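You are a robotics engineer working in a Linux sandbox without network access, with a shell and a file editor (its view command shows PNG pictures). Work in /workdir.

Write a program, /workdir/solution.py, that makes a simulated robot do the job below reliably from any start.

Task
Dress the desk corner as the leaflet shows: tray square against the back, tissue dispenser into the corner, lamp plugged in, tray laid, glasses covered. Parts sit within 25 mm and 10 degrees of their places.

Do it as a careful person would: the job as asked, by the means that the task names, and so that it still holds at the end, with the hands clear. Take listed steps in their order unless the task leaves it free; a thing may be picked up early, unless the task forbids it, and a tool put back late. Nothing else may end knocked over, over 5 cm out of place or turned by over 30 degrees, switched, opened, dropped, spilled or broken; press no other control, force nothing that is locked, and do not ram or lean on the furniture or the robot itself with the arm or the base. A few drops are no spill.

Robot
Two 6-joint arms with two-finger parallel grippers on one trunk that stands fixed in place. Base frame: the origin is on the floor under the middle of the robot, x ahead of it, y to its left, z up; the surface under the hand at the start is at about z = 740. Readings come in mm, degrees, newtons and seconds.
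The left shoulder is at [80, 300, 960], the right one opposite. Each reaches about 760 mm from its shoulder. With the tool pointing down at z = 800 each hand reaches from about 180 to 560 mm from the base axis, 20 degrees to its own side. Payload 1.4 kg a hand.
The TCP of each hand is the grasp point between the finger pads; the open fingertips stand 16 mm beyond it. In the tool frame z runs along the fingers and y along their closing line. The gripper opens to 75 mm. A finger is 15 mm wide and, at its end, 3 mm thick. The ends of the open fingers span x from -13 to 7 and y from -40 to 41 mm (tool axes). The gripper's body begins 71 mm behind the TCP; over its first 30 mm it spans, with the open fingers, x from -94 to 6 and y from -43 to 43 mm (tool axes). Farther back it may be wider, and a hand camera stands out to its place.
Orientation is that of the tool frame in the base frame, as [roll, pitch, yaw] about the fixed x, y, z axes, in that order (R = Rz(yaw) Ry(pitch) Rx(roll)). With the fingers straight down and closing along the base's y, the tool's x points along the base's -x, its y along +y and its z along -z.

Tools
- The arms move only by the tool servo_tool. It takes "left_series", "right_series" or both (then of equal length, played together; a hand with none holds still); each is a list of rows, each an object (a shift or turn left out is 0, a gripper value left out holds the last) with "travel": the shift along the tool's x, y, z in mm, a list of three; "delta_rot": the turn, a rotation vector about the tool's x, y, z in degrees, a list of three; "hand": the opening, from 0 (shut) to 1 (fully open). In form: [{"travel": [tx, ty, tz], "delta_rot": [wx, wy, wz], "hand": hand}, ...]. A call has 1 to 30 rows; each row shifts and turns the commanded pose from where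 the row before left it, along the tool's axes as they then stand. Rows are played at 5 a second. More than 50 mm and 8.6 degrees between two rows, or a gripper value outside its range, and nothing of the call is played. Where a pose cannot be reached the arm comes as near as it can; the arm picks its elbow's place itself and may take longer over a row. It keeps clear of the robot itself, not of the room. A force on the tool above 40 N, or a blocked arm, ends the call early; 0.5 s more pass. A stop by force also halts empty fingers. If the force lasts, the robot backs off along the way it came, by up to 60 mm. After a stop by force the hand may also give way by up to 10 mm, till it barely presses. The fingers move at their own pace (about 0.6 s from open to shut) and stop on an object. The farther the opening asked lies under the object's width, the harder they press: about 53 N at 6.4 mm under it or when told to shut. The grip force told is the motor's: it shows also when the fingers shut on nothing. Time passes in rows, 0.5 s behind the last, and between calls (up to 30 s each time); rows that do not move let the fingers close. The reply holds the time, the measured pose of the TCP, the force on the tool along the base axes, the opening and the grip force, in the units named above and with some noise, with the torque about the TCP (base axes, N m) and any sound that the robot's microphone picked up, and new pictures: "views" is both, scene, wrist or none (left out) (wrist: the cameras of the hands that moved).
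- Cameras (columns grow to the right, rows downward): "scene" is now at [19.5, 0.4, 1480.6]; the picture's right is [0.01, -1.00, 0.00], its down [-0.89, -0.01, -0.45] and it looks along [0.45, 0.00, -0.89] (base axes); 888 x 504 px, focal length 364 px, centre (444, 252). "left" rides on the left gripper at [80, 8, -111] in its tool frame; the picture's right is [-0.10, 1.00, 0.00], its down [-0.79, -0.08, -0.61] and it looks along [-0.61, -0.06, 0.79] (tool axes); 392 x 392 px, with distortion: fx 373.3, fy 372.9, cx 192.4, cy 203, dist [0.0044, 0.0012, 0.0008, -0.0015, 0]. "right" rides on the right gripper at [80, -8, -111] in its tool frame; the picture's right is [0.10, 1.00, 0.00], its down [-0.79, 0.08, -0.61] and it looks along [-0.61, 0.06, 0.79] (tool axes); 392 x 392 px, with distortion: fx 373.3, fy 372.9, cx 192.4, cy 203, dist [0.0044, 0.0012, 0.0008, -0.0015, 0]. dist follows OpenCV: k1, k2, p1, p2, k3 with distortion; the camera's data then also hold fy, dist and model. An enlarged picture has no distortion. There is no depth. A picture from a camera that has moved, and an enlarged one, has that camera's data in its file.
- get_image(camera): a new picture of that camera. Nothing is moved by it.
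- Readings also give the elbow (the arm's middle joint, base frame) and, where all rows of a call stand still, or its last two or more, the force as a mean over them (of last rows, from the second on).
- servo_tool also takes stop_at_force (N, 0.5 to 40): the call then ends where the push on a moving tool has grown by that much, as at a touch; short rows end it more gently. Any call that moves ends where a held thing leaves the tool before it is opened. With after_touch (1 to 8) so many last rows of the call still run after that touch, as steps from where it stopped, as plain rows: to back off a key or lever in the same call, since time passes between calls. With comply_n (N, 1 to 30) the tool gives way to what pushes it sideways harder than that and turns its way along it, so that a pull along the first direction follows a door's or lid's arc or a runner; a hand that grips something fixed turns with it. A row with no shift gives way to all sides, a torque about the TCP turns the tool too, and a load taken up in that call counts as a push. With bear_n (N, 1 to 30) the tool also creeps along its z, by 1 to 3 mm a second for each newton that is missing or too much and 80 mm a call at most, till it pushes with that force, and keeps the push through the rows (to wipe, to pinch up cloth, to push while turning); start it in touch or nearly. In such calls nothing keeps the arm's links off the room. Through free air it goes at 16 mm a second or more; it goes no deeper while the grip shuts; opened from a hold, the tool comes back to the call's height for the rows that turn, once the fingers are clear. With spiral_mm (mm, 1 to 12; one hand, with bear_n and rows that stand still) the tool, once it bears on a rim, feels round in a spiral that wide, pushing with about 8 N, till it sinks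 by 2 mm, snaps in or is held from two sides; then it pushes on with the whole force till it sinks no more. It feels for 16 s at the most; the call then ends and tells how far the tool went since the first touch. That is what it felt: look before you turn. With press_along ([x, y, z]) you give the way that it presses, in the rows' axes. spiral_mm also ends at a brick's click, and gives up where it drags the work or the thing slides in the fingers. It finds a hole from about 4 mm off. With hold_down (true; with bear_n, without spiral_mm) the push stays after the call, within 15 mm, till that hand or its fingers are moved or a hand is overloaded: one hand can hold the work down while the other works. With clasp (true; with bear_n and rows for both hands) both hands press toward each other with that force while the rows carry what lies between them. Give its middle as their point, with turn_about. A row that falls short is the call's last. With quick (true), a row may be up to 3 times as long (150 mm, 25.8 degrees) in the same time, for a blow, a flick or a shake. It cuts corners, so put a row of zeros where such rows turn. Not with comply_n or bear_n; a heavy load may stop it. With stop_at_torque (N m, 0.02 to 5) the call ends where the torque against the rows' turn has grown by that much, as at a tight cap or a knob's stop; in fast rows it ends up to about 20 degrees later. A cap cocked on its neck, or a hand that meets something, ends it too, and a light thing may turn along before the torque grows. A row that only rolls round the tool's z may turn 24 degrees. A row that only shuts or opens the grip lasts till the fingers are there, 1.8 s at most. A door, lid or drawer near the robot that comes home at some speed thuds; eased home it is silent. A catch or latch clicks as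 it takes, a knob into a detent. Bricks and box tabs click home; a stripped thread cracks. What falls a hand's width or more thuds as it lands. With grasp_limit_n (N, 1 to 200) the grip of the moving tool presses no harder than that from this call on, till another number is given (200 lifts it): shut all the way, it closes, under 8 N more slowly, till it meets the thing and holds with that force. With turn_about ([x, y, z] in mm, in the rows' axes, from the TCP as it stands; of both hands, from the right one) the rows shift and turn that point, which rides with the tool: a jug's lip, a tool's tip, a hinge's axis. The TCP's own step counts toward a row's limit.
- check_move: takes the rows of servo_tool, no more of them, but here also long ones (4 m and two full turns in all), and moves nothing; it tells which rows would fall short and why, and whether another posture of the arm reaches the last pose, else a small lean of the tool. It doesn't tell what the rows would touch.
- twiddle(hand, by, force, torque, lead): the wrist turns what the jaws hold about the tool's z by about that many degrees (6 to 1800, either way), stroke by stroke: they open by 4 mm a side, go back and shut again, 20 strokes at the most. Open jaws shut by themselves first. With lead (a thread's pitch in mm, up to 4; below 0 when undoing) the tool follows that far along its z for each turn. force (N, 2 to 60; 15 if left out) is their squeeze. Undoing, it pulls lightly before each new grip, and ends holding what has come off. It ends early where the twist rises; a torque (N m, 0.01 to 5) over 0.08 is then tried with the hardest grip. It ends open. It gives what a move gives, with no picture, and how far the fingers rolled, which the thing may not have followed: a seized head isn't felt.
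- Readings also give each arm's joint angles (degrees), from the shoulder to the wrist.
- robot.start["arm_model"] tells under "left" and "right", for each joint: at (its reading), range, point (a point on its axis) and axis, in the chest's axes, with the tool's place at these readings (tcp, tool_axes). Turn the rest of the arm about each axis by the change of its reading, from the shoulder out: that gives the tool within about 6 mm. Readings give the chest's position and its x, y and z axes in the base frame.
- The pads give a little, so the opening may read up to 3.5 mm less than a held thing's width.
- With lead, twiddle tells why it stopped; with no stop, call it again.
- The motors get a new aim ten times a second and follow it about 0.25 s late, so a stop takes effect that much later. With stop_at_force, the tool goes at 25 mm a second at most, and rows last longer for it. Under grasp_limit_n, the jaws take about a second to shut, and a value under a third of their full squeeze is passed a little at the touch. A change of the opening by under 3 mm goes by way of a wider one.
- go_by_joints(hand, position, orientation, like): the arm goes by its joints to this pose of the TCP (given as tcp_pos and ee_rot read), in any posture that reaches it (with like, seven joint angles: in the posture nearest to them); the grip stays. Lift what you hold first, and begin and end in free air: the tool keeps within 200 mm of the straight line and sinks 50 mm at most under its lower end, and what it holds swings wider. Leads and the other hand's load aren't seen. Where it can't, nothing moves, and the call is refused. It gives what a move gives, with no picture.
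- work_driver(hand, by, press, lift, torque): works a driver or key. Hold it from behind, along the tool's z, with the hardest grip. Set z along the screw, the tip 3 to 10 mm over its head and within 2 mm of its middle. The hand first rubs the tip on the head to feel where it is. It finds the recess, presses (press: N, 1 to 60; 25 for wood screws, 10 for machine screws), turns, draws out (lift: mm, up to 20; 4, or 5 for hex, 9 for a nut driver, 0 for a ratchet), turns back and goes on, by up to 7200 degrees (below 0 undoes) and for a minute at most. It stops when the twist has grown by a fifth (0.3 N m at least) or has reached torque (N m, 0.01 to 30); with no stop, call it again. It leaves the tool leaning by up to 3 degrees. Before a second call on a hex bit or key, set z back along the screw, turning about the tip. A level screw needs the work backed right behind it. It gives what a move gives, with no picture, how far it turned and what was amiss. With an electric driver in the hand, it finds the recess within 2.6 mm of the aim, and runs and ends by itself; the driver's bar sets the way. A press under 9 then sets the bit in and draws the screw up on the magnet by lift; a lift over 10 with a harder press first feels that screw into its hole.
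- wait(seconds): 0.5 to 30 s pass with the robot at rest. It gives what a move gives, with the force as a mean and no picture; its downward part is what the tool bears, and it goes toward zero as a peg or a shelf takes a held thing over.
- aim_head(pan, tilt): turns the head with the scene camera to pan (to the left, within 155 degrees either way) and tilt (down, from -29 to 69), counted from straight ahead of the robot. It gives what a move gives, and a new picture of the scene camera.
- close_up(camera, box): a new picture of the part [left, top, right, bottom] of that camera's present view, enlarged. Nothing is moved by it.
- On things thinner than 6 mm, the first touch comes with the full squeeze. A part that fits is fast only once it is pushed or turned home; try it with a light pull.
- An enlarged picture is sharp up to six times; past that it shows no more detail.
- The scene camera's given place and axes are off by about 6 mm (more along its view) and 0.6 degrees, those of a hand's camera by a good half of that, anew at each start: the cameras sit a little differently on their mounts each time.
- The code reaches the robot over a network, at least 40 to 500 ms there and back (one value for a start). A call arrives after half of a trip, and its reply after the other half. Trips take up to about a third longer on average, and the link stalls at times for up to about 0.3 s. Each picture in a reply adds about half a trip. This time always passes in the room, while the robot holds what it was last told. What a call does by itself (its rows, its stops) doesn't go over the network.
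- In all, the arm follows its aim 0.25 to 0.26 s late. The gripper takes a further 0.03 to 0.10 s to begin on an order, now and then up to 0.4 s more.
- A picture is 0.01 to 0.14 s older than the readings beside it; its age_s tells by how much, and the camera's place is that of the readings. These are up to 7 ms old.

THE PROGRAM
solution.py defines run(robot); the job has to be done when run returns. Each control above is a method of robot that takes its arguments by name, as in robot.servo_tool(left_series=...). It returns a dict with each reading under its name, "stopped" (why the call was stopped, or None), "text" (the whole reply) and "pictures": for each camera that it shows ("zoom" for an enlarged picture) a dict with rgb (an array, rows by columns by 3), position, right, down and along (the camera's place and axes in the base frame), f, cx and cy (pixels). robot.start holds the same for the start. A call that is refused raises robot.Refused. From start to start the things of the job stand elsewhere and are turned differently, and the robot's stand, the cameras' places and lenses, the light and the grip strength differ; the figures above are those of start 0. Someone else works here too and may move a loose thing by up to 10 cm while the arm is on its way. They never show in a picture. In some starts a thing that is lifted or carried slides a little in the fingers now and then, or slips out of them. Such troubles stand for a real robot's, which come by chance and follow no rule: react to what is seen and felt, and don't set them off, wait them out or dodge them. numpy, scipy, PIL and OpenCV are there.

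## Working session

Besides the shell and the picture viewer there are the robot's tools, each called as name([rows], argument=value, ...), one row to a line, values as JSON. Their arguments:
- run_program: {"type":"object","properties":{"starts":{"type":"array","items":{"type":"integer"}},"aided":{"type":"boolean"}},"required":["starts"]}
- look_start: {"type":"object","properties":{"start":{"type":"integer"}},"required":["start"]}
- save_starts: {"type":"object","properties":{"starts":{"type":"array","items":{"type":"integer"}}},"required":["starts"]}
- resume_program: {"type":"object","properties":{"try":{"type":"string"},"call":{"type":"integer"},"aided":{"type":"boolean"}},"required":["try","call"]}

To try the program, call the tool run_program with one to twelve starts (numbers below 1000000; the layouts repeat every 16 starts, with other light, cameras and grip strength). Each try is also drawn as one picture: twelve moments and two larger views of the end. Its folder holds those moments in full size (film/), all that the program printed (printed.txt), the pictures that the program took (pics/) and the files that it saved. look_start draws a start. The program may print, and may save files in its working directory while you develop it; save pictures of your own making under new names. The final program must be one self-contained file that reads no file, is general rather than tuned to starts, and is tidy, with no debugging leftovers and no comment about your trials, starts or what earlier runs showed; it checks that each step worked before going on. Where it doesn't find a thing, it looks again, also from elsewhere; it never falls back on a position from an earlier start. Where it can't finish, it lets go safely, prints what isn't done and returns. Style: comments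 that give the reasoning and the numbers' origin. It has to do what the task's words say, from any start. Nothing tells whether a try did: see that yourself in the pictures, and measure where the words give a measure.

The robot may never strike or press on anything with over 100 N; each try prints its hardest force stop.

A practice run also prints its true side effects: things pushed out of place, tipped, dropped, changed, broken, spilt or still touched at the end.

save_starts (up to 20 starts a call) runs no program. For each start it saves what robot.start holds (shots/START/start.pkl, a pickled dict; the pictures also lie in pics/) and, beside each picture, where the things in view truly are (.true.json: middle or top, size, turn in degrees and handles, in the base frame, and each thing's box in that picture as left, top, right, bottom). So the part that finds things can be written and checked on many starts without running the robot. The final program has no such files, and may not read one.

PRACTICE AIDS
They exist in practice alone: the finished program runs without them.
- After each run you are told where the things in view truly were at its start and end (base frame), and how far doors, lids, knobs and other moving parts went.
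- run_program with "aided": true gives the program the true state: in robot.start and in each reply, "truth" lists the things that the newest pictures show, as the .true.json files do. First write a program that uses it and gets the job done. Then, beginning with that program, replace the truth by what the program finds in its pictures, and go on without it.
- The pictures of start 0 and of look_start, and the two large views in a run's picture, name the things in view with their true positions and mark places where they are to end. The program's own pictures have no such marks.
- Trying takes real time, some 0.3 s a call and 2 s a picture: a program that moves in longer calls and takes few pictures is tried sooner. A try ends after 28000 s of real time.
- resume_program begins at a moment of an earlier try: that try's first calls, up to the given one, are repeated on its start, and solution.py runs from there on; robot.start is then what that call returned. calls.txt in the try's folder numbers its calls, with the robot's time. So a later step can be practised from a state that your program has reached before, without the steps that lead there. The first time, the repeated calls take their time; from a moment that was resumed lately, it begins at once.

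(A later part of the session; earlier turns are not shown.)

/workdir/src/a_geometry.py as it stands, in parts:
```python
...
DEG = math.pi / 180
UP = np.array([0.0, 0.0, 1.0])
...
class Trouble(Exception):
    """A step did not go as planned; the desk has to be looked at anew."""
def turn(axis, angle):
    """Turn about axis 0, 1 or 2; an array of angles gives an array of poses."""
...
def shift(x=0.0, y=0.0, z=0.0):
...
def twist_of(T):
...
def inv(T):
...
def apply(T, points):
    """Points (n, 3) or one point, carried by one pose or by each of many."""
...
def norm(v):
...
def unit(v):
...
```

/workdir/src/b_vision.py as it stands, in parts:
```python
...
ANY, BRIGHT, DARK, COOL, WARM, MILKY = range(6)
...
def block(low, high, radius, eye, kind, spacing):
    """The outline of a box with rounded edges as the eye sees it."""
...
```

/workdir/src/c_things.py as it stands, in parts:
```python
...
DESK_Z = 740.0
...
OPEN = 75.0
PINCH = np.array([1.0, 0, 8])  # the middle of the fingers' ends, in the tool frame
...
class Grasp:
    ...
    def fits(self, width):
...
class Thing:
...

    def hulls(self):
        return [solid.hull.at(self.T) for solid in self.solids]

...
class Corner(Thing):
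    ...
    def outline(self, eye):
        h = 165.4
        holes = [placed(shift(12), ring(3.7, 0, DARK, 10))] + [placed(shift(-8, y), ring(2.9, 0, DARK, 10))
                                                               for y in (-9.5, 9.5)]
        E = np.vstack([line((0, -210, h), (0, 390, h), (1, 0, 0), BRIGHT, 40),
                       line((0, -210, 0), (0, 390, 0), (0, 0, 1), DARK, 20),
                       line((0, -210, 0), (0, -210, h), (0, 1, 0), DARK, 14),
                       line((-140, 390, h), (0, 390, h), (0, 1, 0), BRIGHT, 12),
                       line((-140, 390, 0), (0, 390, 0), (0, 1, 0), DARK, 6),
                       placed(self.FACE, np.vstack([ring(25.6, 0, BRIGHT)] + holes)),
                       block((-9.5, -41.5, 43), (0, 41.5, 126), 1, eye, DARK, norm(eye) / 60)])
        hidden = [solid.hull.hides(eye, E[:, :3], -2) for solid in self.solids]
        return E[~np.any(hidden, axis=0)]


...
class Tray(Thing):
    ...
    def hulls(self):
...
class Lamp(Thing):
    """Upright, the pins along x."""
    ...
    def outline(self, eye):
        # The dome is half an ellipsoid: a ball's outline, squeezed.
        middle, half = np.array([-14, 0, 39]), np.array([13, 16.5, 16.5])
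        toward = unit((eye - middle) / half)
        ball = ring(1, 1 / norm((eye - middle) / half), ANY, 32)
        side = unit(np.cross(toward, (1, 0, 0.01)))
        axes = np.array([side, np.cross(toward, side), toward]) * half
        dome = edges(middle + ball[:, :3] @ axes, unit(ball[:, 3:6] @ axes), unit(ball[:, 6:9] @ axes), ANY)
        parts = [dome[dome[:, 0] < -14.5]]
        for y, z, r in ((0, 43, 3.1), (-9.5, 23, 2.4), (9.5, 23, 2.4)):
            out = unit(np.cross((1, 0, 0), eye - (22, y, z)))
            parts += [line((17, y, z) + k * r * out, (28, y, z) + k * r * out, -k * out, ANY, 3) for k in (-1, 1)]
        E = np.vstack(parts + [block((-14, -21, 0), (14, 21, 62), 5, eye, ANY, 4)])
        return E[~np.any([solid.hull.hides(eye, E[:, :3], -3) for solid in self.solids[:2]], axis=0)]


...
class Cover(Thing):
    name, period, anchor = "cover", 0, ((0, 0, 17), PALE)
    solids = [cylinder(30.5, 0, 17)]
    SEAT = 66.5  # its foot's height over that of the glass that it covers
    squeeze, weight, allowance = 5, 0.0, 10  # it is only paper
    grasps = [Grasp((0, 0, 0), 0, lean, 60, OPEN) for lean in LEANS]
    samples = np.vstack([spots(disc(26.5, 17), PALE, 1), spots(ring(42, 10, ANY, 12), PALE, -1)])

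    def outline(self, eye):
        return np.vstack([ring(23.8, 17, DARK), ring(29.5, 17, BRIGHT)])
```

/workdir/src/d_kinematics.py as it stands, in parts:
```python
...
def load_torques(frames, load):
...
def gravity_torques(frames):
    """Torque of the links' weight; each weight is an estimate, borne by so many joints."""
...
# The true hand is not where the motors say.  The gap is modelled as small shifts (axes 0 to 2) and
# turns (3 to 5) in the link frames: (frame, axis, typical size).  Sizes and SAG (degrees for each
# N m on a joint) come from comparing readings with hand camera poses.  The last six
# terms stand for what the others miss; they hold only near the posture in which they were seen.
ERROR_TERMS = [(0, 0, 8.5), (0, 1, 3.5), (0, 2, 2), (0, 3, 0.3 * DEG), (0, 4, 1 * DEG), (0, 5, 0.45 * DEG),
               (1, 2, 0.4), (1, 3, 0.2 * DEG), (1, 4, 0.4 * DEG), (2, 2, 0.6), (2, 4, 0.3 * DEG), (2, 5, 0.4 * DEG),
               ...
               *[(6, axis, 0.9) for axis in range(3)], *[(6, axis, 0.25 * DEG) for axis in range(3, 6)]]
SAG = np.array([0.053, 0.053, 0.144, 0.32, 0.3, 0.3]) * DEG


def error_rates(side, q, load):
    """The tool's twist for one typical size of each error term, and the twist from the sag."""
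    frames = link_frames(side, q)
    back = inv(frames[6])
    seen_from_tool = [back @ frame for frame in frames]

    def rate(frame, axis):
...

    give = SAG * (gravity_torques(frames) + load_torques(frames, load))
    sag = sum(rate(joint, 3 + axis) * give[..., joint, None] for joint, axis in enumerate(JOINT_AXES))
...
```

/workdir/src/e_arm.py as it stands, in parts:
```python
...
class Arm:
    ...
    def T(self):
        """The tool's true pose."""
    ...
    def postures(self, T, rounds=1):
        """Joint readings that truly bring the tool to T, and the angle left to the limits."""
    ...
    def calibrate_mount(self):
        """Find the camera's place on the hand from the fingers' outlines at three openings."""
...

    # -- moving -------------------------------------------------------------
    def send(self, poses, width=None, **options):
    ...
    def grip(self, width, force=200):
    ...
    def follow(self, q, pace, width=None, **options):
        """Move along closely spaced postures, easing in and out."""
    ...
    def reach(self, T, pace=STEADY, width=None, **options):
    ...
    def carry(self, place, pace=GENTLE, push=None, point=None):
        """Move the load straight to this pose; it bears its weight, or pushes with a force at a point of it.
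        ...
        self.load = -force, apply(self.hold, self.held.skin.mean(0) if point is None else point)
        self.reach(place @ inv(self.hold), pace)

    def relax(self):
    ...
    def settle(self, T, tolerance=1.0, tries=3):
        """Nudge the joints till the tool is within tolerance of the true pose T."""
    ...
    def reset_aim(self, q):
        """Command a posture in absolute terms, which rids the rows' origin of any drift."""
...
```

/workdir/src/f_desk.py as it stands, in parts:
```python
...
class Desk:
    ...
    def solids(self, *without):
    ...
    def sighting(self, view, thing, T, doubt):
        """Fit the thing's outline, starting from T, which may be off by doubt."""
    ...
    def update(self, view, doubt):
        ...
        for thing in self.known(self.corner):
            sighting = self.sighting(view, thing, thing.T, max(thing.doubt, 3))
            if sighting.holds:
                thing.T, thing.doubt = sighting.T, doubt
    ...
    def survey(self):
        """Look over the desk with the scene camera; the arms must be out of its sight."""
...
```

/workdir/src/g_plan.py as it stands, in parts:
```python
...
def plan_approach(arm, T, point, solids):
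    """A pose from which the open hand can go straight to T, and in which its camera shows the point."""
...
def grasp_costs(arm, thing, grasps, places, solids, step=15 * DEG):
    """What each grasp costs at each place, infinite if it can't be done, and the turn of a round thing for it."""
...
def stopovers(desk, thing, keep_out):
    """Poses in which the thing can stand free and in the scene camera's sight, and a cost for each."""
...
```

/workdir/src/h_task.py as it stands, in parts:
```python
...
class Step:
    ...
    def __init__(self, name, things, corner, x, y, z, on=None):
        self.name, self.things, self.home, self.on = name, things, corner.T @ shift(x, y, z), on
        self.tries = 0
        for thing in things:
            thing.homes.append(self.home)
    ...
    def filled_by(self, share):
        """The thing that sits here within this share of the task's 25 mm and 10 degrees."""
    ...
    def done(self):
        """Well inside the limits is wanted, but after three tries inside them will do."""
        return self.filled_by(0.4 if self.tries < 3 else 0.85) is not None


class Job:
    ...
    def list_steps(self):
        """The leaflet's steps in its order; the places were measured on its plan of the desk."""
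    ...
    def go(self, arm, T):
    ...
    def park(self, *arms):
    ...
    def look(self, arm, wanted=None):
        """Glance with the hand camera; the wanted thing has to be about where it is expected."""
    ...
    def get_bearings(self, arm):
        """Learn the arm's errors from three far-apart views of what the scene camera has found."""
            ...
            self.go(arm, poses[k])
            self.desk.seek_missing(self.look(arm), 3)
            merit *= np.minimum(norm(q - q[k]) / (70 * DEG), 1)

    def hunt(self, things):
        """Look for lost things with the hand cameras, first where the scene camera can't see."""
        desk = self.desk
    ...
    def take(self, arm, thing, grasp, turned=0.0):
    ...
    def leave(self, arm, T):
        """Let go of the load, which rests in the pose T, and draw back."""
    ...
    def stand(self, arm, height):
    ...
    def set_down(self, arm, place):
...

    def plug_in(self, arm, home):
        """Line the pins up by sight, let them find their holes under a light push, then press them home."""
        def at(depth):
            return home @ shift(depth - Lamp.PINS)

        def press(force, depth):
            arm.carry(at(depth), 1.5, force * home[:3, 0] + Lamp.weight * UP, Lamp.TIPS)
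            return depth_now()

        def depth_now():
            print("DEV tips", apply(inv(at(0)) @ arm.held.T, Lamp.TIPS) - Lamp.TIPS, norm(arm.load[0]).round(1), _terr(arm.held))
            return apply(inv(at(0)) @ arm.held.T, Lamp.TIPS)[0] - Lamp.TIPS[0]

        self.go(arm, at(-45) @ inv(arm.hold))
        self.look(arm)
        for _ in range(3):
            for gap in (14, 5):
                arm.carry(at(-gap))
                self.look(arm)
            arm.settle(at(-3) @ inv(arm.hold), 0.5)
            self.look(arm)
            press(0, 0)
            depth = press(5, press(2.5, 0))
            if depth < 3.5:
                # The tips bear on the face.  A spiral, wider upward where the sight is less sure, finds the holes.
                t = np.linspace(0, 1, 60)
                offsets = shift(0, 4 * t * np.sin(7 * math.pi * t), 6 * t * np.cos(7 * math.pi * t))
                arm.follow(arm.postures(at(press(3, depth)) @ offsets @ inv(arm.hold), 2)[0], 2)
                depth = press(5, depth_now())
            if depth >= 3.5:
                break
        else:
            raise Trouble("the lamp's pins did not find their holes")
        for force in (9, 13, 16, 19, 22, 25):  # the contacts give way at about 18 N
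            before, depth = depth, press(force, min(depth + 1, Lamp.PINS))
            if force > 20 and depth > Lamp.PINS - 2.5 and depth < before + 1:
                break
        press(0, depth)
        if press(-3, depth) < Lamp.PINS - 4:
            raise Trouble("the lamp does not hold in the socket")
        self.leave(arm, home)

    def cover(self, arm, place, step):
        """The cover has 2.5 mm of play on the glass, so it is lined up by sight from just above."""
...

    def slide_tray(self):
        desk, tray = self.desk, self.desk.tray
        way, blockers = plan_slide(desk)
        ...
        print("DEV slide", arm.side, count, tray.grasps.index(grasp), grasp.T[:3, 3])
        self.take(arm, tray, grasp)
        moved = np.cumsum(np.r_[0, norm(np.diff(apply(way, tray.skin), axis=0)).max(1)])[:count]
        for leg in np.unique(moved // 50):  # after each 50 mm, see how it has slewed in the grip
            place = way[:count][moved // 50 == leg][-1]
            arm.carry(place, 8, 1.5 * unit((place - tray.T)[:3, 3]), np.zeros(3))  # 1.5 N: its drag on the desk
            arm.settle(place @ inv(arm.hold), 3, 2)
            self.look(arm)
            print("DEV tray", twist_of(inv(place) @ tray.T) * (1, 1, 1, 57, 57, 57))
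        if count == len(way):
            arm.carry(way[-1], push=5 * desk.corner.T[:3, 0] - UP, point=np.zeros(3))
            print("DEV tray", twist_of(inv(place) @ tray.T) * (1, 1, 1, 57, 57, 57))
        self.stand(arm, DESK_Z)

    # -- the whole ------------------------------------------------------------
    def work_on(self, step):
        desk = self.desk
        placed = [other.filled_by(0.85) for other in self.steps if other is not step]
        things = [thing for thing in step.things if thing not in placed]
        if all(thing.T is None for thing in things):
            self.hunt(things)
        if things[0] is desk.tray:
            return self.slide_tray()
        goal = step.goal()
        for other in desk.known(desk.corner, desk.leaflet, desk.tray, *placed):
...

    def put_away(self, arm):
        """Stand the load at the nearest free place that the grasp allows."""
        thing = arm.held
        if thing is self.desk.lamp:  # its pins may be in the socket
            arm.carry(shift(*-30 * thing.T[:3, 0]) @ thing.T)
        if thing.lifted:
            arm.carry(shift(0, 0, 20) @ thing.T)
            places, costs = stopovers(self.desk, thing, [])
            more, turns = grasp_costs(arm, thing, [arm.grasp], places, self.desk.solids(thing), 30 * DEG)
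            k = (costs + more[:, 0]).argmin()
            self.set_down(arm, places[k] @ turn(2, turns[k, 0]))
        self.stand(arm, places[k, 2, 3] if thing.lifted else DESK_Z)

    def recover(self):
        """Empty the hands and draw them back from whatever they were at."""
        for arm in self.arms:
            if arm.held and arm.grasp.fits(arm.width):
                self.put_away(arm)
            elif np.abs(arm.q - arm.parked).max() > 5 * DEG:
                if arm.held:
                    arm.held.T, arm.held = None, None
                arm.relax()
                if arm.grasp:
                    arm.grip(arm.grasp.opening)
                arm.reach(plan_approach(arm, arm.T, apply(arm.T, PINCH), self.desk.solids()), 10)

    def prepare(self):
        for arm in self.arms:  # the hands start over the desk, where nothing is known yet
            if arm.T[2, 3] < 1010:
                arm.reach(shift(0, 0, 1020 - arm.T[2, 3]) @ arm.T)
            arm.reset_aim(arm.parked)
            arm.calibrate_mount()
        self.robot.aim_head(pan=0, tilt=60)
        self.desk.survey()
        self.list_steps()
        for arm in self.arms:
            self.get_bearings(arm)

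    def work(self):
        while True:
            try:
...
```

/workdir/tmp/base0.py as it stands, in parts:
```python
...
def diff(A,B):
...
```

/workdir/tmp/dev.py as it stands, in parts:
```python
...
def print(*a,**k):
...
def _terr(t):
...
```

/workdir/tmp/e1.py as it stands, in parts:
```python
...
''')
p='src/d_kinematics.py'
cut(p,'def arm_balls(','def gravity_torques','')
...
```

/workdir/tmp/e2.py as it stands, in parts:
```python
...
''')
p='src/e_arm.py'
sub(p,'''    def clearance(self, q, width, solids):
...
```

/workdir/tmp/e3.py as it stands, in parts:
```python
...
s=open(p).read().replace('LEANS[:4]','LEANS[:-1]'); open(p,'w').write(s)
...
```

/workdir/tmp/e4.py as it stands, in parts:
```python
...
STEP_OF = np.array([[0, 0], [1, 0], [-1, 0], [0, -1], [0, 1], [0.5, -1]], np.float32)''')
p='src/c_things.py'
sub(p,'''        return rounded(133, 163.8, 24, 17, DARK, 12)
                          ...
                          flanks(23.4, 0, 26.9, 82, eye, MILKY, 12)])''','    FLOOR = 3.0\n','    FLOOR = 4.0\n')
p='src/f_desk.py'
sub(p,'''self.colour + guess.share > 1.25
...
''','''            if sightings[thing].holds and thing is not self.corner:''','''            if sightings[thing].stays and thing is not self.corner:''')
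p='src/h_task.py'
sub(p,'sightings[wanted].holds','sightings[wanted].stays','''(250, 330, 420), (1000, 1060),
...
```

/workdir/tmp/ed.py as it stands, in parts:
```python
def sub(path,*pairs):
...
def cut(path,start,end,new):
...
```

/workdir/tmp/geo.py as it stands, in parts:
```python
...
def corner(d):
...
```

```bash
cd /workdir && cat > tmp/p.py <<'EOF'
import sys; sys.path.insert(0,'tmp')
from ed import *
sub('src/c_things.py',
 "block((-9.5, -41.5, 43), (0, 41.5, 126), 1, eye, DARK, norm(eye) / 60)", "block((-9.5, -41.1, 43.4), (0, 41.1, 125.6), 1, eye, DARK, norm(eye) / 60)",
 "np.array([13, 16.5, 16.5])", "np.array([13, 16.7, 16.7])",
 "block((-14, -21, 0), (14, 21, 62), 5, eye, ANY, 4)", "block((-14, -21.25, -0.3), (14, 21.25, 62.4), 5, eye, ANY, 4)",
 "squeeze, weight, allowance = 5, 0.0, 10", "squeeze, weight, allowance = 5, 0.0, 15")
sub('src/d_kinematics.py',
 """SAG = np.array([0.053, 0.053, 0.144, 0.32, 0.3, 0.3]) * DEG
""", """SAG = np.array([0.053, 0.053, 0.144, 0.32, 0.3, 0.3]) * DEG
GIVE = np.array([0.17, 0.056, 0.056, 0.05, 0.05, 0.05]) * DEG
""",
 "give = SAG * (gravity_torques(frames) + load_torques(frames, load))", "give = SAG * gravity_torques(frames) + GIVE * load_torques(frames, load)",
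 """# turns (3 to 5) in the link frames: (frame, axis, typical size).  Sizes and SAG (degrees for each
# N m on a joint) come from comparing readings with hand camera poses.  The last six
# terms stand for what the others miss; they hold only near the posture in which they were seen.
""", """# turns (3 to 5) in the link frames: (frame, axis, typical size).  The last six terms stand for what
# the others miss; they hold only near the posture in which they were seen.  SAG and GIVE are the
# unread turn of each joint for one N m of the arm's weight and of a load.  All of these come from
# comparing readings with hand camera poses.
""")
sub('src/e_arm.py', "        self.reach(place @ inv(self.hold), pace)\n", "        return self.reach(place @ inv(self.hold), pace)\n")
cut('src/e_arm.py', "    def hulls(self):\n", "    # -- moving", "")
sub('src/f_desk.py',
 "            sighting = self.sighting(view, thing, thing.T, max(thing.doubt, 3))\n",
 "            sighting = max((self.sighting(view, thing, thing.T, off) for off in (3, 10)), key=lambda s: s.merit)\n")
sub('src/h_task.py',
 "        self.tries = 0\n", "        self.rounds, self.tries, self.accepted = 0, 0, False  # rounds: moves of any kind; tries: those into the place\n",
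 '''        """Well inside the limits is wanted, but after three tries inside them will do."""
        return self.filled_by(0.4 if self.tries < 3 else 0.85) is not None
''', '''        """Well inside the limits is wanted; once it was, or after three tries, inside them will do."""
        self.accepted = self.filled_by(0.85 if self.accepted or self.tries >= 3 else 0.4) is not None
        return self.accepted
''',
 """        self.look(arm)
        if move.final and thing is desk.lamp:
""", """        self.look(arm)
        if move.final:
            step.tries += 1
        if move.final and thing is desk.lamp:
""",
 "    def slide_tray(self):\n", "    def slide_tray(self, step):\n",
 "            return self.slide_tray()\n", "            return self.slide_tray(step)\n")
cut('src/h_task.py', "    def plug_in(self, arm, home):\n", "    def cover(", '''    def plug_in(self, arm, home):
        """Line the pins up by sight, let them find their holes under a light push, then press them home."""
        def at(depth):
            return home @ shift(depth - Lamp.PINS)

        def depth():
            return apply(inv(at(0)) @ arm.held.T, Lamp.TIPS)[0] - Lamp.TIPS[0]

        def press(force, goal):
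            """Returns whether the plug was heard to snap in."""
            reply = arm.carry(at(goal), 1.5, force * home[:3, 0] + Lamp.weight * UP, Lamp.TIPS)
            print("DEV tips", apply(inv(at(0)) @ arm.held.T, Lamp.TIPS) - Lamp.TIPS, force, _terr(arm.held))
            return "snap" in reply["text"]

        def entered():
            """The pins go in by 7 mm or so before they meet the contacts."""
            for force in (2.5, 5, 8):
                press(force, max(depth(), 0))
            return depth() > 4.5

        self.go(arm, at(-45) @ inv(arm.hold))
        self.look(arm)
        for _ in range(3):
            for gap in (14, 5):
                arm.carry(at(-gap))
                self.look(arm)
            arm.settle(at(-3) @ inv(arm.hold), 0.5)
            self.look(arm)
            press(0, 0)
            if entered():
                break
            # The tips bear on the face.  A spiral, wider upward where the sight is less sure, finds the holes.
            press(3, depth())
            t = np.linspace(0, 1, 60)
            offsets = shift(0, 4 * t * np.sin(7 * math.pi * t), 6 * t * np.cos(7 * math.pi * t))
            arm.follow(arm.postures(at(depth()) @ offsets @ inv(arm.hold), 2)[0], 2)
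            if entered():
                break
        else:
            raise Trouble("the lamp's pins did not find their holes")
        # The contacts give way at about 16 N; much over 20 N bends the soft wrist till the servo gives up.
        if not any(press(force, min(depth() + 1, Lamp.PINS)) for force in (12, 15, 17, 19, 21, 23)):
            raise Trouble("the lamp did not snap in")
        press(0, depth())
        self.leave(arm, home)

''')
cut('src/h_task.py', "        self.take(arm, tray, grasp)\n", "    # -- the whole", '''        self.take(arm, tray, grasp)
        arm.hold, drag = inv(arm.T) @ tray.T, 2.0  # drag: its friction on the desk, in newtons
        moved = np.cumsum(np.r_[0, norm(np.diff(apply(way, tray.skin), axis=0)).max(1)])[:count]
        for leg in np.unique(moved // 50):  # after each 50 mm, see how it has slewed in the grip
            place = way[:count][moved // 50 == leg][-1]
            for _ in range(3):
                ahead = unit((place - tray.T)[:3, 3])
                arm.carry(place, 8, drag * ahead, np.zeros(3))
                self.look(arm)
                miss = (place - tray.T)[:3, 3]
                drag = np.clip(drag + 0.2 * miss @ ahead, 1, 6)  # the arm gives 5 mm for each newton
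                print("DEV tray", twist_of(inv(place) @ tray.T) * (1, 1, 1, 57, 57, 57), drag, twist_of(inv(arm.T) @ tray.T @ inv(arm.hold)) * (1, 1, 1, 57, 57, 57), _terr(tray))
                if norm(miss) < 4:
                    break
        if count == len(way):
            step.tries += 1
            arm.carry(way[-1], push=(drag + 3) * desk.corner.T[:3, 0], point=np.zeros(3))
            print("DEV tray", twist_of(inv(place) @ tray.T) * (1, 1, 1, 57, 57, 57), _terr(tray))
        self.stand(arm, DESK_Z)

''')
cut('src/h_task.py', "    def put_away(self, arm):\n", None, '''    def put_away(self, arm):
        """Stand the load at the nearest free place that the grasp allows."""
        thing = arm.held
        if not thing.lifted:
            return self.stand(arm, DESK_Z)
        if thing is self.desk.lamp and norm((thing.T - thing.homes[0])[:3, 3]) < 30:  # its pins may be in the socket
            arm.carry(thing.homes[0] @ shift(-30))
            if norm((thing.T - thing.homes[0])[:3, 3]) < 8:
                return self.leave(arm, thing.homes[0])
        arm.carry(shift(0, 0, 20) @ thing.T)
        places, costs = stopovers(self.desk, thing, [])
        more, turns = grasp_costs(arm, thing, [arm.grasp], places, self.desk.solids(thing), 30 * DEG)
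        k = (costs + more[:, 0]).argmin()
        self.set_down(arm, places[k] @ turn(2, turns[k, 0]))
        self.stand(arm, places[k, 2, 3])

    def free_hand(self, arm):
        """Empty the hand and draw it back from whatever it was at."""
        if arm.held and arm.grasp.fits(arm.width):
            return self.put_away(arm)
        if arm.held:
            arm.held.T, arm.held = None, None
        if np.abs(arm.q - arm.parked).max() > 5 * DEG:
            arm.relax()
            arm.grip(arm.grasp.opening if arm.grasp else OPEN)
            arm.reach(plan_approach(arm, arm.T, apply(arm.T, PINCH), self.desk.solids()), 10)

    def recover(self):
        for arm in self.arms:
            for _ in range(3):
                try:
                    self.free_hand(arm)
                    break
                except (Trouble, self.robot.Refused) as trouble:
                    print(trouble)

    def prepare(self):
        for arm in self.arms:  # the hands start over the desk, where nothing is known yet
            if arm.T[2, 3] < 1010:
                arm.reach(shift(0, 0, 1020 - arm.T[2, 3]) @ arm.T)
            arm.reset_aim(arm.parked)
            arm.calibrate_mount()
        self.robot.aim_head(pan=0, tilt=60)
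        self.desk.survey()
        self.list_steps()
        for arm in self.arms:
            self.get_bearings(arm)

    def work(self):
        """Look, do one move toward the first step that isn't done, and look again."""
        troubles = 0
        while troubles < 15:
            try:
                self.park(*self.arms)
                self.desk.survey()
                step = next((step for step in self.steps if not step.done()), None)
                if step is None or step.rounds >= 10:
                    return
                step.rounds += 1
                self.work_on(step)
            except (Trouble, self.robot.Refused) as trouble:
                print(trouble)
                troubles += 1
                self.recover()


def run(robot):
    job = Job(robot)
    job.prepare()
    job.work()
    print("Not done:", [step.name for step in job.steps if not step.done()])
''')
EOF
python3 tmp/p.py && python3 tmp/build.py tmp/dev.py
```

```text
(no output)
```

run_program(starts=[1,2,3,4,5,6], aided=true)

```text
start 1: the program ran to its end; ended at 872 s after 448 calls; force stops 0; side effects: none; picture: runs/022_start1/film.png
truly, at the start (base frame, mm): guest tray middle [329.0, 82.0, 749.0], turned 77.0 degrees; tissue dispenser middle [328.0, 354.0, 769.0], turned 174.0 degrees; mini water bottle middle [546.0, -167.0, 808.0], turned -162.0 degrees; small tumbler middle [484.0, -360.0, 781.0], turned -23.0 degrees; glass cover middle [264.0, -205.0, 748.0], turned 120.0 degrees; mini water bottle middle [456.0, -213.0, 808.0], turned 37.0 degrees; small tumbler middle [358.0, -207.0, 781.0], turned -69.0 degrees; glass cover middle [347.0, -339.0, 748.0], turned 10.0 degrees; plug-in lamp middle [321.0, 588.0, 771.0],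 turned -122.0 degrees
truly, at the end (base frame, mm): guest tray middle [376.0, 85.0, 749.0], turned 90.0 degrees; tissue dispenser middle [396.0, 426.0, 769.0], turned 180.0 degrees; mini water bottle middle [447.0, -13.0, 812.0], turned 141.0 degrees; small tumbler middle [329.0, 194.0, 785.0], turned 37.0 degrees; glass cover middle [329.0, 194.0, 820.0], turned 174.0 degrees; mini water bottle middle [447.0, 194.0, 812.0], turned 78.0 degrees; small tumbler middle [330.0, -14.0, 785.0], turned -22.0 degrees; glass cover middle [332.0, -13.0, 820.0], turned 55.0 degrees; television handset middle [360.0, 90.0, 753.0], turned -90.0 degrees; plug-in lamp middle [488.0, 90.0, 825.0], turned -90.0 degrees
Not done: []
calls 448 cpu 48

start 2: the program ran to its end; ended at 785 s after 422 calls; force stops 0; side effects: none; picture: runs/022_start2/film.png
truly, at the start (base frame, mm): guest tray middle [475.0, -84.0, 749.0], turned -90.0 degrees; tissue dispenser middle [414.0, 235.0, 769.0], turned -4.0 degrees; mini water bottle middle [505.0, -332.0, 808.0], turned -167.0 degrees; small tumbler middle [605.0, -335.0, 781.0], turned 15.0 degrees; glass cover middle [341.0, -356.0, 748.0], turned -116.0 degrees; mini water bottle middle [527.0, -410.0, 808.0], turned 176.0 degrees; small tumbler middle [416.0, -456.0, 781.0], turned 76.0 degrees; glass cover middle [321.0, -480.0, 748.0], turned -172.0 degrees; television handset middle [421.0, 514.0, 749.0], turned -59.0 degrees; plug-in lamp middle [421.0, 354.0, 771.0], turned -92.0 degrees
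truly, at the end (base frame, mm): guest tray middle [475.0, -63.0, 749.0], turned -90.0 degrees; tissue dispenser middle [496.0, 276.0, 769.0], turned 0.0 degrees; mini water bottle middle [548.0, 45.0, 812.0], turned -102.0 degrees; small tumbler middle [431.0, -164.0, 785.0], turned -15.0 degrees; glass cover middle [430.0, -165.0, 820.0], turned -72.0 degrees; mini water bottle middle [551.0, -166.0, 812.0], turned -175.0 degrees; small tumbler middle [430.0, 45.0, 785.0], turned 140.0 degrees; glass cover middle [430.0, 46.0, 820.0], turned -83.0 degrees; television handset middle [461.0, -59.0, 753.0], turned -91.0 degrees; plug-in lamp middle [588.0, -60.0, 825.0], turned -90.0 degrees
the right arm can't get there
Not done: []
calls 422 cpu 47

start 3: the program ran to its end; ended at 912 s after 478 calls; force stops 0; side effects: none; picture: runs/022_start3/film.png
truly, at the start (base frame, mm): guest tray middle [391.0, -9.0, 749.0], turned -95.0 degrees; tissue dispenser middle [359.0, 296.0, 769.0], turned -31.0 degrees; mini water bottle middle [421.0, -245.0, 808.0], turned -174.0 degrees; small tumbler middle [377.0, -492.0, 781.0], turned 132.0 degrees; glass cover middle [281.0, -263.0, 748.0], turned 105.0 degrees; mini water bottle middle [504.0, -350.0, 808.0], turned -107.0 degrees; small tumbler middle [384.0, -408.0, 781.0], turned -176.0 degrees; glass cover middle [291.0, -394.0, 748.0], turned -94.0 degrees; television handset middle [419.0, 492.0, 749.0], turned -49.0 degrees; plug-in lamp middle [279.0, 452.0, 771.0], turned -105.0 degrees
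truly, at the end (base frame, mm): guest tray middle [426.0, -6.0, 749.0], turned -90.0 degrees; tissue dispenser middle [446.0, 323.0, 769.0], turned 0.0 degrees; mini water bottle middle [499.0, -116.0, 812.0], turned 172.0 degrees; small tumbler middle [382.0, 97.0, 785.0], turned -127.0 degrees; glass cover middle [381.0, -115.0, 820.0], turned 105.0 degrees; mini water bottle middle [499.0, 96.0, 812.0], turned -71.0 degrees; small tumbler middle [381.0, -115.0, 785.0], turned -98.0 degrees; glass cover middle [383.0, 98.0, 820.0], turned 95.0 degrees; television handset middle [411.0, -9.0, 753.0], turned -90.0 degrees; plug-in lamp middle [538.0, -10.0, 825.0], turned -91.0 degrees
the bottle slipped out of the fingers
the left arm stopped: stopped in row 11 (left hand): the held thing left the tool; the commanded pose is now the measured one
the cover does not go over the glass
Not done: []
calls 478 cpu 50

start 4: the program ran to its end; ended at 12 s after 9 calls; force stops 0; side effects: none; picture: runs/022_start4/film.png
truly, at the start (base frame, mm): guest tray middle [369.0, 161.0, 749.0], turned -88.0 degrees; tissue dispenser middle [274.0, 507.0, 769.0], turned 172.0 degrees; mini water bottle middle [308.0, -186.0, 808.0], turned 62.0 degrees; small tumbler middle [509.0, -61.0, 781.0], turned -14.0 degrees; glass cover middle [241.0, -72.0, 748.0], turned -87.0 degrees; mini water bottle middle [503.0, -201.0, 808.0], turned -132.0 degrees; small tumbler middle [409.0, -125.0, 781.0], turned -47.0 degrees; glass cover middle [209.0, -188.0, 748.0], turned -4.0 degrees; plug-in lamp middle [350.0, 695.0, 771.0], turned -88.0 degrees; leaflet middle [691.0, -192.0, 873.0], turned -93.0 degrees
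truly, at the end (base frame, mm): guest tray middle [369.0, 161.0, 749.0], turned -88.0 degrees; tissue dispenser middle [274.0, 507.0, 769.0], turned 172.0 degrees; mini water bottle middle [308.0, -186.0, 808.0], turned 62.0 degrees; small tumbler middle [509.0, -61.0, 781.0], turned -14.0 degrees; glass cover middle [241.0, -72.0, 748.0], turned -87.0 degrees; mini water bottle middle [503.0, -201.0, 808.0], turned -132.0 degrees; small tumbler middle [409.0, -125.0, 781.0], turned -47.0 degrees; glass cover middle [209.0, -188.0, 748.0], turned -4.0 degrees; plug-in lamp middle [350.0, 695.0, 771.0], turned -88.0 degrees; leaflet middle [691.0, -192.0, 873.0], turned -93.0 degrees
Traceback (most recent call last):
  File "solution.py", line 1928, in run
    try: _run(_Spy(robot))
         ~~~~^^^^^^^^^^^^^
  File "solution.py", line 1849, in run
    job.prepare()
    ~~~~~~~~~~~^^
  File "solution.py", line 1820, in prepare
    arm.reach(shift(0, 0, 1020 - arm.T[2, 3]) @ arm.T)
    ~~~~~~~~~^^^^^^^^^^^^^^^^^^^^^^^^^^^^^^^^^^^^^^^^^
  File "solution.py", line 1004, in reach
    return self.follow(self.line(T), pace, width, **options)
           ~~~~~~~~~~~^^^^^^^^^^^^^^^^^^^^^^^^^^^^^^^^^^^^^^
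  File "solution.py", line 994, in follow
    return self.send(tool_at(self.side, np.vstack([commands, commands[-1]])), width, **options)
           ~~~~~~~~~^^^^^^^^^^^^^^^^^^^^^^^^^^^^^^^^^^^^^^^^^^^^^^^^^^^^^^^^^^^^^^^^^^^^^^^^^^^
  File "solution.py", line 1907, in _send
    try: return _snd(self,poses,*a,**k)
                ~~~~^^^^^^^^^^^^^^^^^^^
  File "solution.py", line 960, in send
    raise Trouble(f"the {self.side} arm stopped: {reply['stopped'] or 'out of reach'}")
<run_path>.Trouble: the right arm stopped: out of reach

calls 9 cpu 0

start 5: the program ran to its end; ended at 945 s after 460 calls; force stops 0; side effects: none; picture: runs/022_start5/film.png
truly, at the start (base frame, mm): guest tray middle [388.0, -51.0, 749.0], turned -3.0 degrees; tissue dispenser middle [415.0, 240.0, 769.0], turned 168.0 degrees; mini water bottle middle [425.0, -257.0, 808.0], turned 17.0 degrees; small tumbler middle [353.0, -365.0, 781.0], turned -23.0 degrees; glass cover middle [305.0, -270.0, 748.0], turned -161.0 degrees; mini water bottle middle [535.0, -365.0, 808.0], turned -100.0 degrees; small tumbler middle [537.0, -462.0, 781.0], turned 3.0 degrees; glass cover middle [262.0, -389.0, 748.0], turned 87.0 degrees; television handset middle [490.0, 545.0, 749.0], turned -117.0 degrees; plug-in lamp middle [352.0, 396.0, 771.0], turned -67.0 degrees
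truly, at the end (base frame, mm): guest tray middle [426.0, -10.0, 749.0], turned -90.0 degrees; tissue dispenser middle [446.0, 326.0, 769.0], turned 180.0 degrees; mini water bottle middle [502.0, -117.0, 812.0], turned 16.0 degrees; small tumbler middle [381.0, 96.0, 785.0], turned 39.0 degrees; glass cover middle [380.0, 94.0, 820.0], turned -163.0 degrees; mini water bottle middle [497.0, 95.0, 812.0], turned -65.0 degrees; small tumbler middle [381.0, -116.0, 785.0], turned 59.0 degrees; glass cover middle [380.0, -116.0, 820.0], turned 160.0 degrees; television handset middle [411.0, -8.0, 753.0], turned -90.0 degrees; plug-in lamp middle [538.0, -10.0, 825.0], turned -90.0 degrees
Not done: []
calls 460 cpu 52

start 6: the program ran to its end; ended at 859 s after 447 calls; force stops 0; side effects: none; picture: runs/022_start6/film.png
truly, at the start (base frame, mm): guest tray middle [491.0, -58.0, 749.0], turned -104.0 degrees; tissue dispenser middle [500.0, 226.0, 769.0], turned -11.0 degrees; mini water bottle middle [532.0, -463.0, 808.0], turned 178.0 degrees; small tumbler middle [525.0, -297.0, 781.0], turned -76.0 degrees; glass cover middle [395.0, -378.0, 748.0], turned -109.0 degrees; mini water bottle middle [623.0, -414.0, 808.0], turned 161.0 degrees; small tumbler middle [514.0, -386.0, 781.0], turned -178.0 degrees; glass cover middle [512.0, -546.0, 748.0], turned 72.0 degrees; television handset middle [521.0, 469.0, 749.0], turned 127.0 degrees; plug-in lamp middle [383.0, 421.0, 771.0], turned -100.0 degrees
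truly, at the end (base frame, mm): guest tray middle [526.0, -54.0, 749.0], turned -90.0 degrees; tissue dispenser middle [546.0, 276.0, 769.0], turned 0.0 degrees; mini water bottle middle [597.0, 46.0, 812.0], turned -109.0 degrees; small tumbler middle [480.0, 45.0, 785.0], turned -75.0 degrees; glass cover middle [479.0, 45.0, 820.0], turned -49.0 degrees; mini water bottle middle [599.0, -164.0, 812.0], turned -180.0 degrees; small tumbler middle [481.0, -166.0, 785.0], turned -156.0 degrees; glass cover middle [482.0, -165.0, 820.0], turned 120.0 degrees; television handset middle [507.0, -62.0, 753.0], turned -90.0 degrees; plug-in lamp middle [638.0, -60.0, 825.0], turned -90.0 degrees
Not done: []
calls 447 cpu 47
```

```bash
cd /workdir && for s in 1 2 3 5 6; do echo == $s; grep -v -E '^#[0-9]+ [gs][0-9]{3} ' runs/022_start$s/dev.txt | grep -v -E 'DEV (took|put|move)' | cut -c1-170; done; cat runs/022_start4/dev.txt | head -5 | cut -c1-400
```

```text
== 1
#46 DEV slide right 31 68 [ -1.  157.5  20. ]
#57 DEV tray [-15.5 -20.1   0.1   0.    0.   -1.2] 1.0 [-0.1 -0.   5.9  4.9  1.8  0.2] (3,-11,-3,-1d tilt1)
#59 DEV tray [ -9.8 -18.3   0.1   0.    0.   -0.4] 5.092081160690321 [-0.1  0.1  4.3  4.7  1.3  0.1] (-2,-10,-2,-0d tilt1)
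#61 DEV tray [20.9  7.8  0.1  0.   0.   2.3] 1.7354887282282507 [ 0.4 -0.1  2.  -0.5 -3.5 -0.1] (-2,-9,0,0d)
#63 DEV tray [ -3.  -11.1   0.1   0.    0.   -0.8] 1.0 [-0.   0.2  2.5  3.2  0.   0. ] (3,-11,-1,-1d)
#65 DEV tray [  0.2 -10.    0.1   0.    0.   -0.1] 2.908995034381229 [ 0.   0.2  2.8  2.9 -0.6 -0. ] (1,-11,0,-0d)
#67 DEV tray [ 1.  -6.1  0.1  0.   0.  -0. ] 4.125952915704028 [ 0.1  0.1  2.2  2.  -0.7 -0. ] (0,-11,0,-0d)
#68 DEV tray [-5.1 -8.3  0.1  0.   0.  -1.6] (5,-10,0,-2d)
#69 REPLY servo_tool the right forearm leant on something, up to 4 N
#79 DEV slide right 31 2 [127.  -1.  20.]
#91 DEV tray [-5.1  1.3  0.1  0.   0.  -0.3] 2.106633489866323 [-0.  -0.   5.  -1.9 -0.4 -0. ] (3,-2,-2,-0d tilt1)
#93 DEV tray [-4.  -0.9  0.1  0.   0.   0.1] 2.842204507466862 [-0.  -0.1  3.2 -2.  -0.  -0. ] (2,-0,-2,0d tilt1)
#95 DEV tray [-3.5  3.4  0.1  0.   0.  -1.6] 3.3749195188879746 [-0.  0. -0.  0. -0.  0.] (1,-5,-2,-2d tilt1)
#97 DEV tray [ -2.2 -13.6   0.1   0.    0.   -0. ] 1.0 [-0.3 -0.1  2.9 -2.   2.5 -0.1] (3,0,-3,-0d tilt1)
#99 DEV tray [-2.6 -9.2  0.1  0.   0.  -0.7] 2.902587331017288 [-0.2  0.   4.1 -1.9  1.8 -0.1] (4,-4,-4,-1d tilt2)
#101 DEV tray [-1.1 11.4  0.1  0.   0.  -1.6] 1.0 [ 0.2 -0.1  0.9 -1.4 -1.9  0. ] (2,-5,-1,-2d tilt1)
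#102 DEV tray [-3.4  7.8  0.1  0.   0.  -1.4] (4,-3,-1,-1d tilt1)
#167 DEV tips [-0.6  0.3 -1.4] 0 (1,0,1,-0d tilt91)
#168 DEV tips [2.1 0.1 1.8] 2.5 (1,-0,1,0d tilt92)
#169 DEV tips [5.  0.3 1. ] 5 (1,-0,1,0d tilt92)
#170 DEV tips [9.2 0.4 0.8] 8 (-0,0,1,0d tilt92)
#171 DEV tips [10.9  0.3  0.8] 12 (0,0,1,0d tilt91)
#172 DEV tips [12.1  0.1  0.6] 15 (1,-0,-0,0d tilt91)
#173 REPLY servo_tool heard: snap
#173 DEV tips [15.4  0.3  0.8] 17 (-0,0,1,0d tilt91)
#174 DEV tips [15.4 -1.3  0.6] 0 (-0,-2,-0,0d tilt91)
#448 Not done: []
#448 calls 448 cpu 48
== 2
#44 DEV slide left 31 128 [-127.   -1.   20.]
#57 DEV tray [1.1 2.5 0.  0.  0.  1.6] 1.531654734300864 [ 0.  0.  0.  0. -0.  0.] (-2,3,-4,2d tilt2)
#59 DEV tray [-0.4  0.8  0.   0.   0.   1.4] 1.710751006731957 [ 0.  0.  0.  0. -0. -0.] (-1,1,-6,1d tilt3)
#60 DEV tray [-0.3 -0.1  0.   0.   0.   1.1] (-0,0,-8,1d tilt4)
#153 DEV tips [ 0.1  0.2 -0.7] 0 (-1,-3,1,0d tilt91)
#154 DEV tips [3.1 0.1 1.3] 2.5 (-1,-3,1,0d tilt92)
#155 DEV tips [ 5.3 -0.1  1.2] 5 (-1,-3,2,-0d tilt91)
#156 DEV tips [ 9.1 -0.2  1.5] 8 (-0,-3,2,-0d tilt91)
#157 DEV tips [11.2 -0.5  1.3] 12 (-1,-3,1,-0d tilt91)
#158 DEV tips [13.9 -0.7  1.5] 15 (-2,-3,1,1d tilt91)
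#159 REPLY servo_tool heard: snap
#159 DEV tips [15.3 -1.1  1.6] 17 (-1,-4,1,-0d tilt91)
#160 DEV tips [14.9 -1.3  0.7] 0 (-2,-4,0,-0d tilt91)
#333 the right arm can't get there
#422 Not done: []
#422 calls 422 cpu 47
== 3
#45 DEV slide right 31 2 [127.  -1.  20.]
#57 DEV tray [ 1.8  9.4 -0.   0.   0.  -0.1] 2.306535420978751 [ 0.2  0.   3.4 -1.  -2.6  0.1] (-5,-2,-1,-0d tilt1)
#59 DEV tray [ 1.6  6.5 -0.   0.   0.  -0. ] 3.633880026764584 [ 0.2  0.   2.6 -0.7 -1.9  0.1] (-4,-2,-1,-0d tilt1)
#61 DEV tray [ 1.3 -3.7 -0.   0.   0.   0.4] 2.979732607529004 [ 0.   0.1  3.  -0.7 -0.1  0. ] (-4,-2,-1,0d tilt1)
#63 DEV tray [ 4.6 -2.2 -0.   0.   0.   0. ] 3.965584852811622 [ 0.   0.1  3.6 -0.5 -0.4  0. ] (-4,-4,-1,0d tilt1)
#65 DEV tray [ 4.5 -2.4 -0.   0.   0.   0.1] 4.984270254501024 [ 0.   0.1  3.4 -0.5 -0.3  0. ] (-4,-4,-1,0d tilt1)
#67 DEV tray [ 4.6 -2.5 -0.   0.   0.   0.1] 6.0 [ 0.   0.1  3.3 -0.6 -0.4  0. ] (-4,-4,-1,0d tilt1)
#68 DEV tray [ 4.1 -3.  -0.   0.   0.   0.1] (-4,-3,-1,0d tilt1)
#134 DEV tips [ 0.2 -0.1  1.1] 0 (0,-1,1,0d tilt91)
#135 DEV tips [2.1 0.5 0.5] 2.5 (-1,-2,-0,0d tilt91)
#136 DEV tips [4.3 0.5 0.2] 5 (-1,-2,0,0d tilt91)
#137 DEV tips [8.5 0.2 0.2] 8 (-1,-2,0,-0d tilt92)
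#138 DEV tips [10.1 -0.1  0. ] 12 (-1,-2,0,1d tilt91)
#139 DEV tips [10.7 -0.5 -0. ] 15 (-1,-2,0,1d tilt91)
#140 REPLY servo_tool heard: snap
#140 DEV tips [13.9 -0.8 -0. ] 17 (-2,-3,-1,1d tilt91)
#141 DEV tips [14.  -1.4  0.6] 0 (-2,-3,0,1d tilt91)
#193 the bottle slipped out of the fingers
#244 REPLY servo_tool stopped in row 11 (left hand): the held thing left the tool; the commanded pose is now the measured one
#244 the left arm stopped: stopped in row 11 (left hand): the held thing left the tool; the commanded pose is now the measured one
#393 the cover does not go over the glass
#478 Not done: []
#478 calls 478 cpu 50
== 5
#46 DEV slide left 21 27 [127.   45.7  20. ]
#59 DEV tray [-14.3   2.1   0.    0.    0.    0.1] 1.5431927808844574 [ 1.  -0.1  4.1 -4.  -1.   0.9] (1,7,-2,1d tilt1)
#61 DEV tray [-11.8   0.4   0.    0.    0.    0.6] 3.8812105400396124 [ 0.9 -0.1  3.7 -3.8 -1.2  0.8] (2,10,-2,1d tilt1)
#63 DEV tray [-4.9  0.3  0.   0.   0.   0.8] 4.854484916392221 [ 0.5 -0.2  1.9 -2.5 -1.   0.6] (1,9,-1,2d)
#65 DEV tray [-7.6 26.7  0.   0.   0.  -0.8] 1.0 [ 0.9 -0.3  1.1 -2.6 -5.6  0.7] (1,7,0,-0d)
#67 DEV tray [-9.4  6.9  0.   0.   0.  -0.3] 2.845630473499243 [ 0.6 -0.3  1.8 -3.4 -1.9  0.8] (7,9,0,2d)
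#69 DEV tray [-6.1 -0.1  0.   0.   0.   0.4] 3.8205065172917196 [ 0.5 -0.2  1.8 -2.4 -0.7  0.5] (6,9,0,2d)
#71 DEV tray [-3.3 12.8  0.   0.   0.   1.3] 2.145739908683754 [ 0.8 -0.1  2.1 -2.1 -3.3  0.5] (4,7,0,0d)
#73 DEV tray [-6.1 -7.7  0.   0.   0.   0.8] 1.0 [ 0.6 -0.1  3.1 -2.3  1.   0.5] (7,6,0,2d)
#75 DEV tray [-8.3 -6.2  0.   0.   0.   0.4] 3.007376836845167 [ 0.6 -0.1  2.9 -2.8  0.9  0.6] (4,5,0,1d)
#77 DEV tray [-1.9  7.4  0.   0.   0.   1.2] 2.1008883761666293 [ 0.8 -0.1  2.7 -1.9 -1.9  0.5] (7,5,0,1d)
#79 DEV tray [-3.6 -5.1  0.   0.   0.   0.8] 1.28524539934231 [ 0.6 -0.   3.1 -1.8  0.8  0.4] (7,4,0,1d)
#81 DEV tray [-5.1 -4.   0.   0.   0.   0.4] 2.527394879356189 [ 0.6 -0.1  3.  -2.1  0.8  0.4] (6,4,0,1d)
#83 DEV tray [ 5. -8.  0.  0.  0.  3.] 1.5425343380406211 [ 0.6  0.1  3.2 -0.7  1.   0.1] (6,4,0,0d)
#85 DEV tray [-6.5 -1.8  0.   0.   0.   1.3] 1.149454736165967 [ 0.7 -0.1  3.3 -2.5  0.1  0.5] (7,2,0,0d)
#87 DEV tray [-5.4 -1.6  0.   0.   0.   1.4] 2.281643917314785 [ 0.7 -0.1  3.2 -2.3 -0.1  0.5] (7,3,0,1d)
#89 DEV tray [ 4.5 -6.1  0.   0.   0.   2.6] 1.2289642181869602 [ 0.7  0.1  3.4 -0.7  0.9  0.1] (8,3,0,0d)
#91 DEV tray [-4.7 -2.6  0.   0.   0.   0.8] 1.0843445930198885 [ 0.7 -0.   3.5 -1.9  0.4  0.4] (7,-0,0,1d)
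#93 DEV tray [-3.9 -2.5  0.   0.   0.   1. ] 2.005528290415026 [ 0.7  0.   3.4 -1.7  0.3  0.4] (7,0,0,1d)
#95 DEV tray [ 1.2 -2.1  0.   0.   0.   2.3] 1.8770413680095455 [ 0.7  0.1  3.2 -0.8 -0.   0.2] (9,1,0,1d)
#106 DEV slide left 31 128 [-127.   -1.   20.]
#117 DEV tray [ 8.6  1.1  0.   0.   0.  -2.7] 1.0 [ 0.  0. -0.  0.  0.  0.] (-3,-10,-3,-4d tilt1)
#119 DEV tray [ 3.7 -1.6  0.   0.   0.  -1. ] 1.69480418930832 [-0.   0.   1.8  1.9 -0.4  0. ] (-4,-9,-4,-4d tilt2)
#121 DEV tray [ 4.5 -0.2  0.   0.   0.  -0.7] 2.5400264223361946 [-0.   0.   2.1  2.2 -0.6  0. ] (-4,-8,-4,-3d tilt2)
#123 DEV tray [ 1.  14.1  0.   0.   0.   0.8] 1.653429567464284 [-0.1 -0.4  5.6  2.1 -2.9 -0.1] (-2,-7,-5,-3d tilt2)
#125 DEV tray [1.2 9.4 0.  0.  0.  0.6] 3.5422313794891434 [ 0.1 -0.2  3.5  1.7 -2.1 -0.1] (-3,-8,-4,-4d tilt2)
#127 DEV tray [  4.7 -14.1   0.    0.    0.   -1.8] 1.0 [-0.2  0.1  2.   2.2  1.3  0.2] (-3,-10,-4,-4d tilt2)
#129 DEV tray [-5.7 -3.5  0.   0.   0.  -2.4] 2.239998675380101 [ 0.2 -0.   0.7  0.4 -1.4 -0.1] (-4,-4,-3,-2d tilt1)
#131 DEV tray [-4.8 -3.   0.   0.   0.  -2.7] 3.36054707230004 [ 0.2 -0.   1.1  0.5 -1.8 -0.1] (-4,-4,-3,-3d tilt1)
#133 DEV tray [-4.9 -2.   0.   0.   0.  -2.5] 4.396717633162912 [ 0.2 -0.1  1.4  0.4 -1.9 -0.2] (-4,-3,-3,-2d tilt1)
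#134 DEV tray [-3.8 -1.4  0.   0.   0.  -2.8] (-3,-3,-2,-3d tilt1)
#225 DEV tips [ 0.7 -0.1 -0.2] 0 (2,-2,-1,0d tilt89)
#226 DEV tips [ 2.6  0.7 -0.1] 2.5 (1,-1,-1,0d tilt90)
#227 DEV tips [ 4.7  0.7 -0.1] 5 (1,-1,-1,0d tilt89)
#228 DEV tips [9.3 0.3 0.1] 8 (0,-1,-1,0d tilt90)
#229 DEV tips [11.6  1.  -0.2] 12 (0,-0,-1,-0d tilt90)
#230 DEV tips [12.4  1.3  0.1] 15 (0,-0,-1,0d tilt89)
#231 REPLY servo_tool heard: snap
#231 DEV tips [15.7  1.4  0.1] 17 (0,-0,-1,0d tilt89)
#232 DEV tips [15.1 -2.  -0.3] 0 (-0,-3,-1,-0d tilt90)
#460 Not done: []
#460 calls 460 cpu 52
== 6
#43 DEV slide right 31 2 [127.  -1.  20.]
#56 DEV tray [-6.6 11.9  0.1  0.   0.  -1.6] 1.0 [ 0.1  0.   4.6 -2.2 -1.9  0. ] (-5,-1,-2,1d tilt1)
#58 DEV tray [-5.6  5.5  0.1  0.   0.  -0.8] 2.494846854284318 [ 0.1 -0.   3.7 -2.3 -1.6  0. ] (-6,0,-2,1d tilt1)
#60 DEV tray [-5.8  1.7  0.1  0.   0.  -0.5] 3.5596194543561266 [ 0.1 -0.1  2.5 -2.4 -0.9  0. ] (-7,-1,-1,1d)
#62 DEV tray [ 1.3  8.   0.1  0.   0.  -0.3] 3.92883811817874 [ 0.3  0.   2.4 -0.8 -2.8  0.1] (-4,-3,-1,-0d)
#64 DEV tray [  1.5 -10.6   0.1   0.    0.    0.9] 1.8881644788653618 [-0.   0.   1.9 -0.3  0.4 -0. ] (-4,-1,0,1d)
#66 DEV tray [ 1.7 -1.9  0.1  0.   0.   0. ] 2.3132856235353243 [ 0.   0.   3.  -0.6 -0.3  0. ] (-4,-4,0,-0d)
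#68 DEV tray [ 4.3 -2.6  0.1  0.   0.   0. ] 3.299974927438819 [ 0.1  0.1  2.   0.1 -0.6  0. ] (-3,-4,0,-0d)
#70 DEV tray [ 4.5 -3.   0.1  0.   0.   0.1] 4.375021634488216 [ 0.1  0.1  1.9  0.1 -0.6  0. ] (-4,-3,0,0d)
#72 DEV tray [ 4.3 -3.4  0.1  0.   0.   0.1] 5.46313467838802 [ 0.1  0.1  1.9 -0.  -0.6  0. ] (-3,-3,0,0d)
#73 DEV tray [ 4.3 -3.8  0.1  0.   0.   0.1] (-3,-3,0,0d)
#170 DEV tips [ 0.  -0.8 -1.5] 0 (0,-1,1,-0d tilt91)
#171 DEV tips [2.9 0.2 1. ] 2.5 (0,-0,1,-0d tilt92)
#172 DEV tips [5.4 0.7 0.3] 5 (1,0,0,0d tilt92)
#173 DEV tips [9.2 1.2 0.3] 8 (1,1,0,0d tilt92)
#174 DEV tips [11.1  2.3 -0.5] 12 (0,2,-0,0d tilt91)
#175 DEV tips [12.4  3.  -0.5] 15 (1,2,-0,0d tilt91)
#176 REPLY servo_tool heard: snap
#176 DEV tips [15.6  3.4 -0.2] 17 (0,3,-0,0d tilt92)
#177 DEV tips [14.6  2.7  0.9] 0 (-1,2,0,0d tilt91)
#447 Not done: []
#447 calls 447 cpu 47
#9 REPLY servo_tool right hand out of reach, approached as far as the arm can: row 9 (row 9: joint 4 at its end (1 is at the shoulder); short by 10.0 mm and 0.0 degrees)
#9 Traceback (most recent call last):
  File "solution.py", line 1928, in run
    try: _run(_Spy(robot))
         ~~~~^^^^^^^^^^^^^
```

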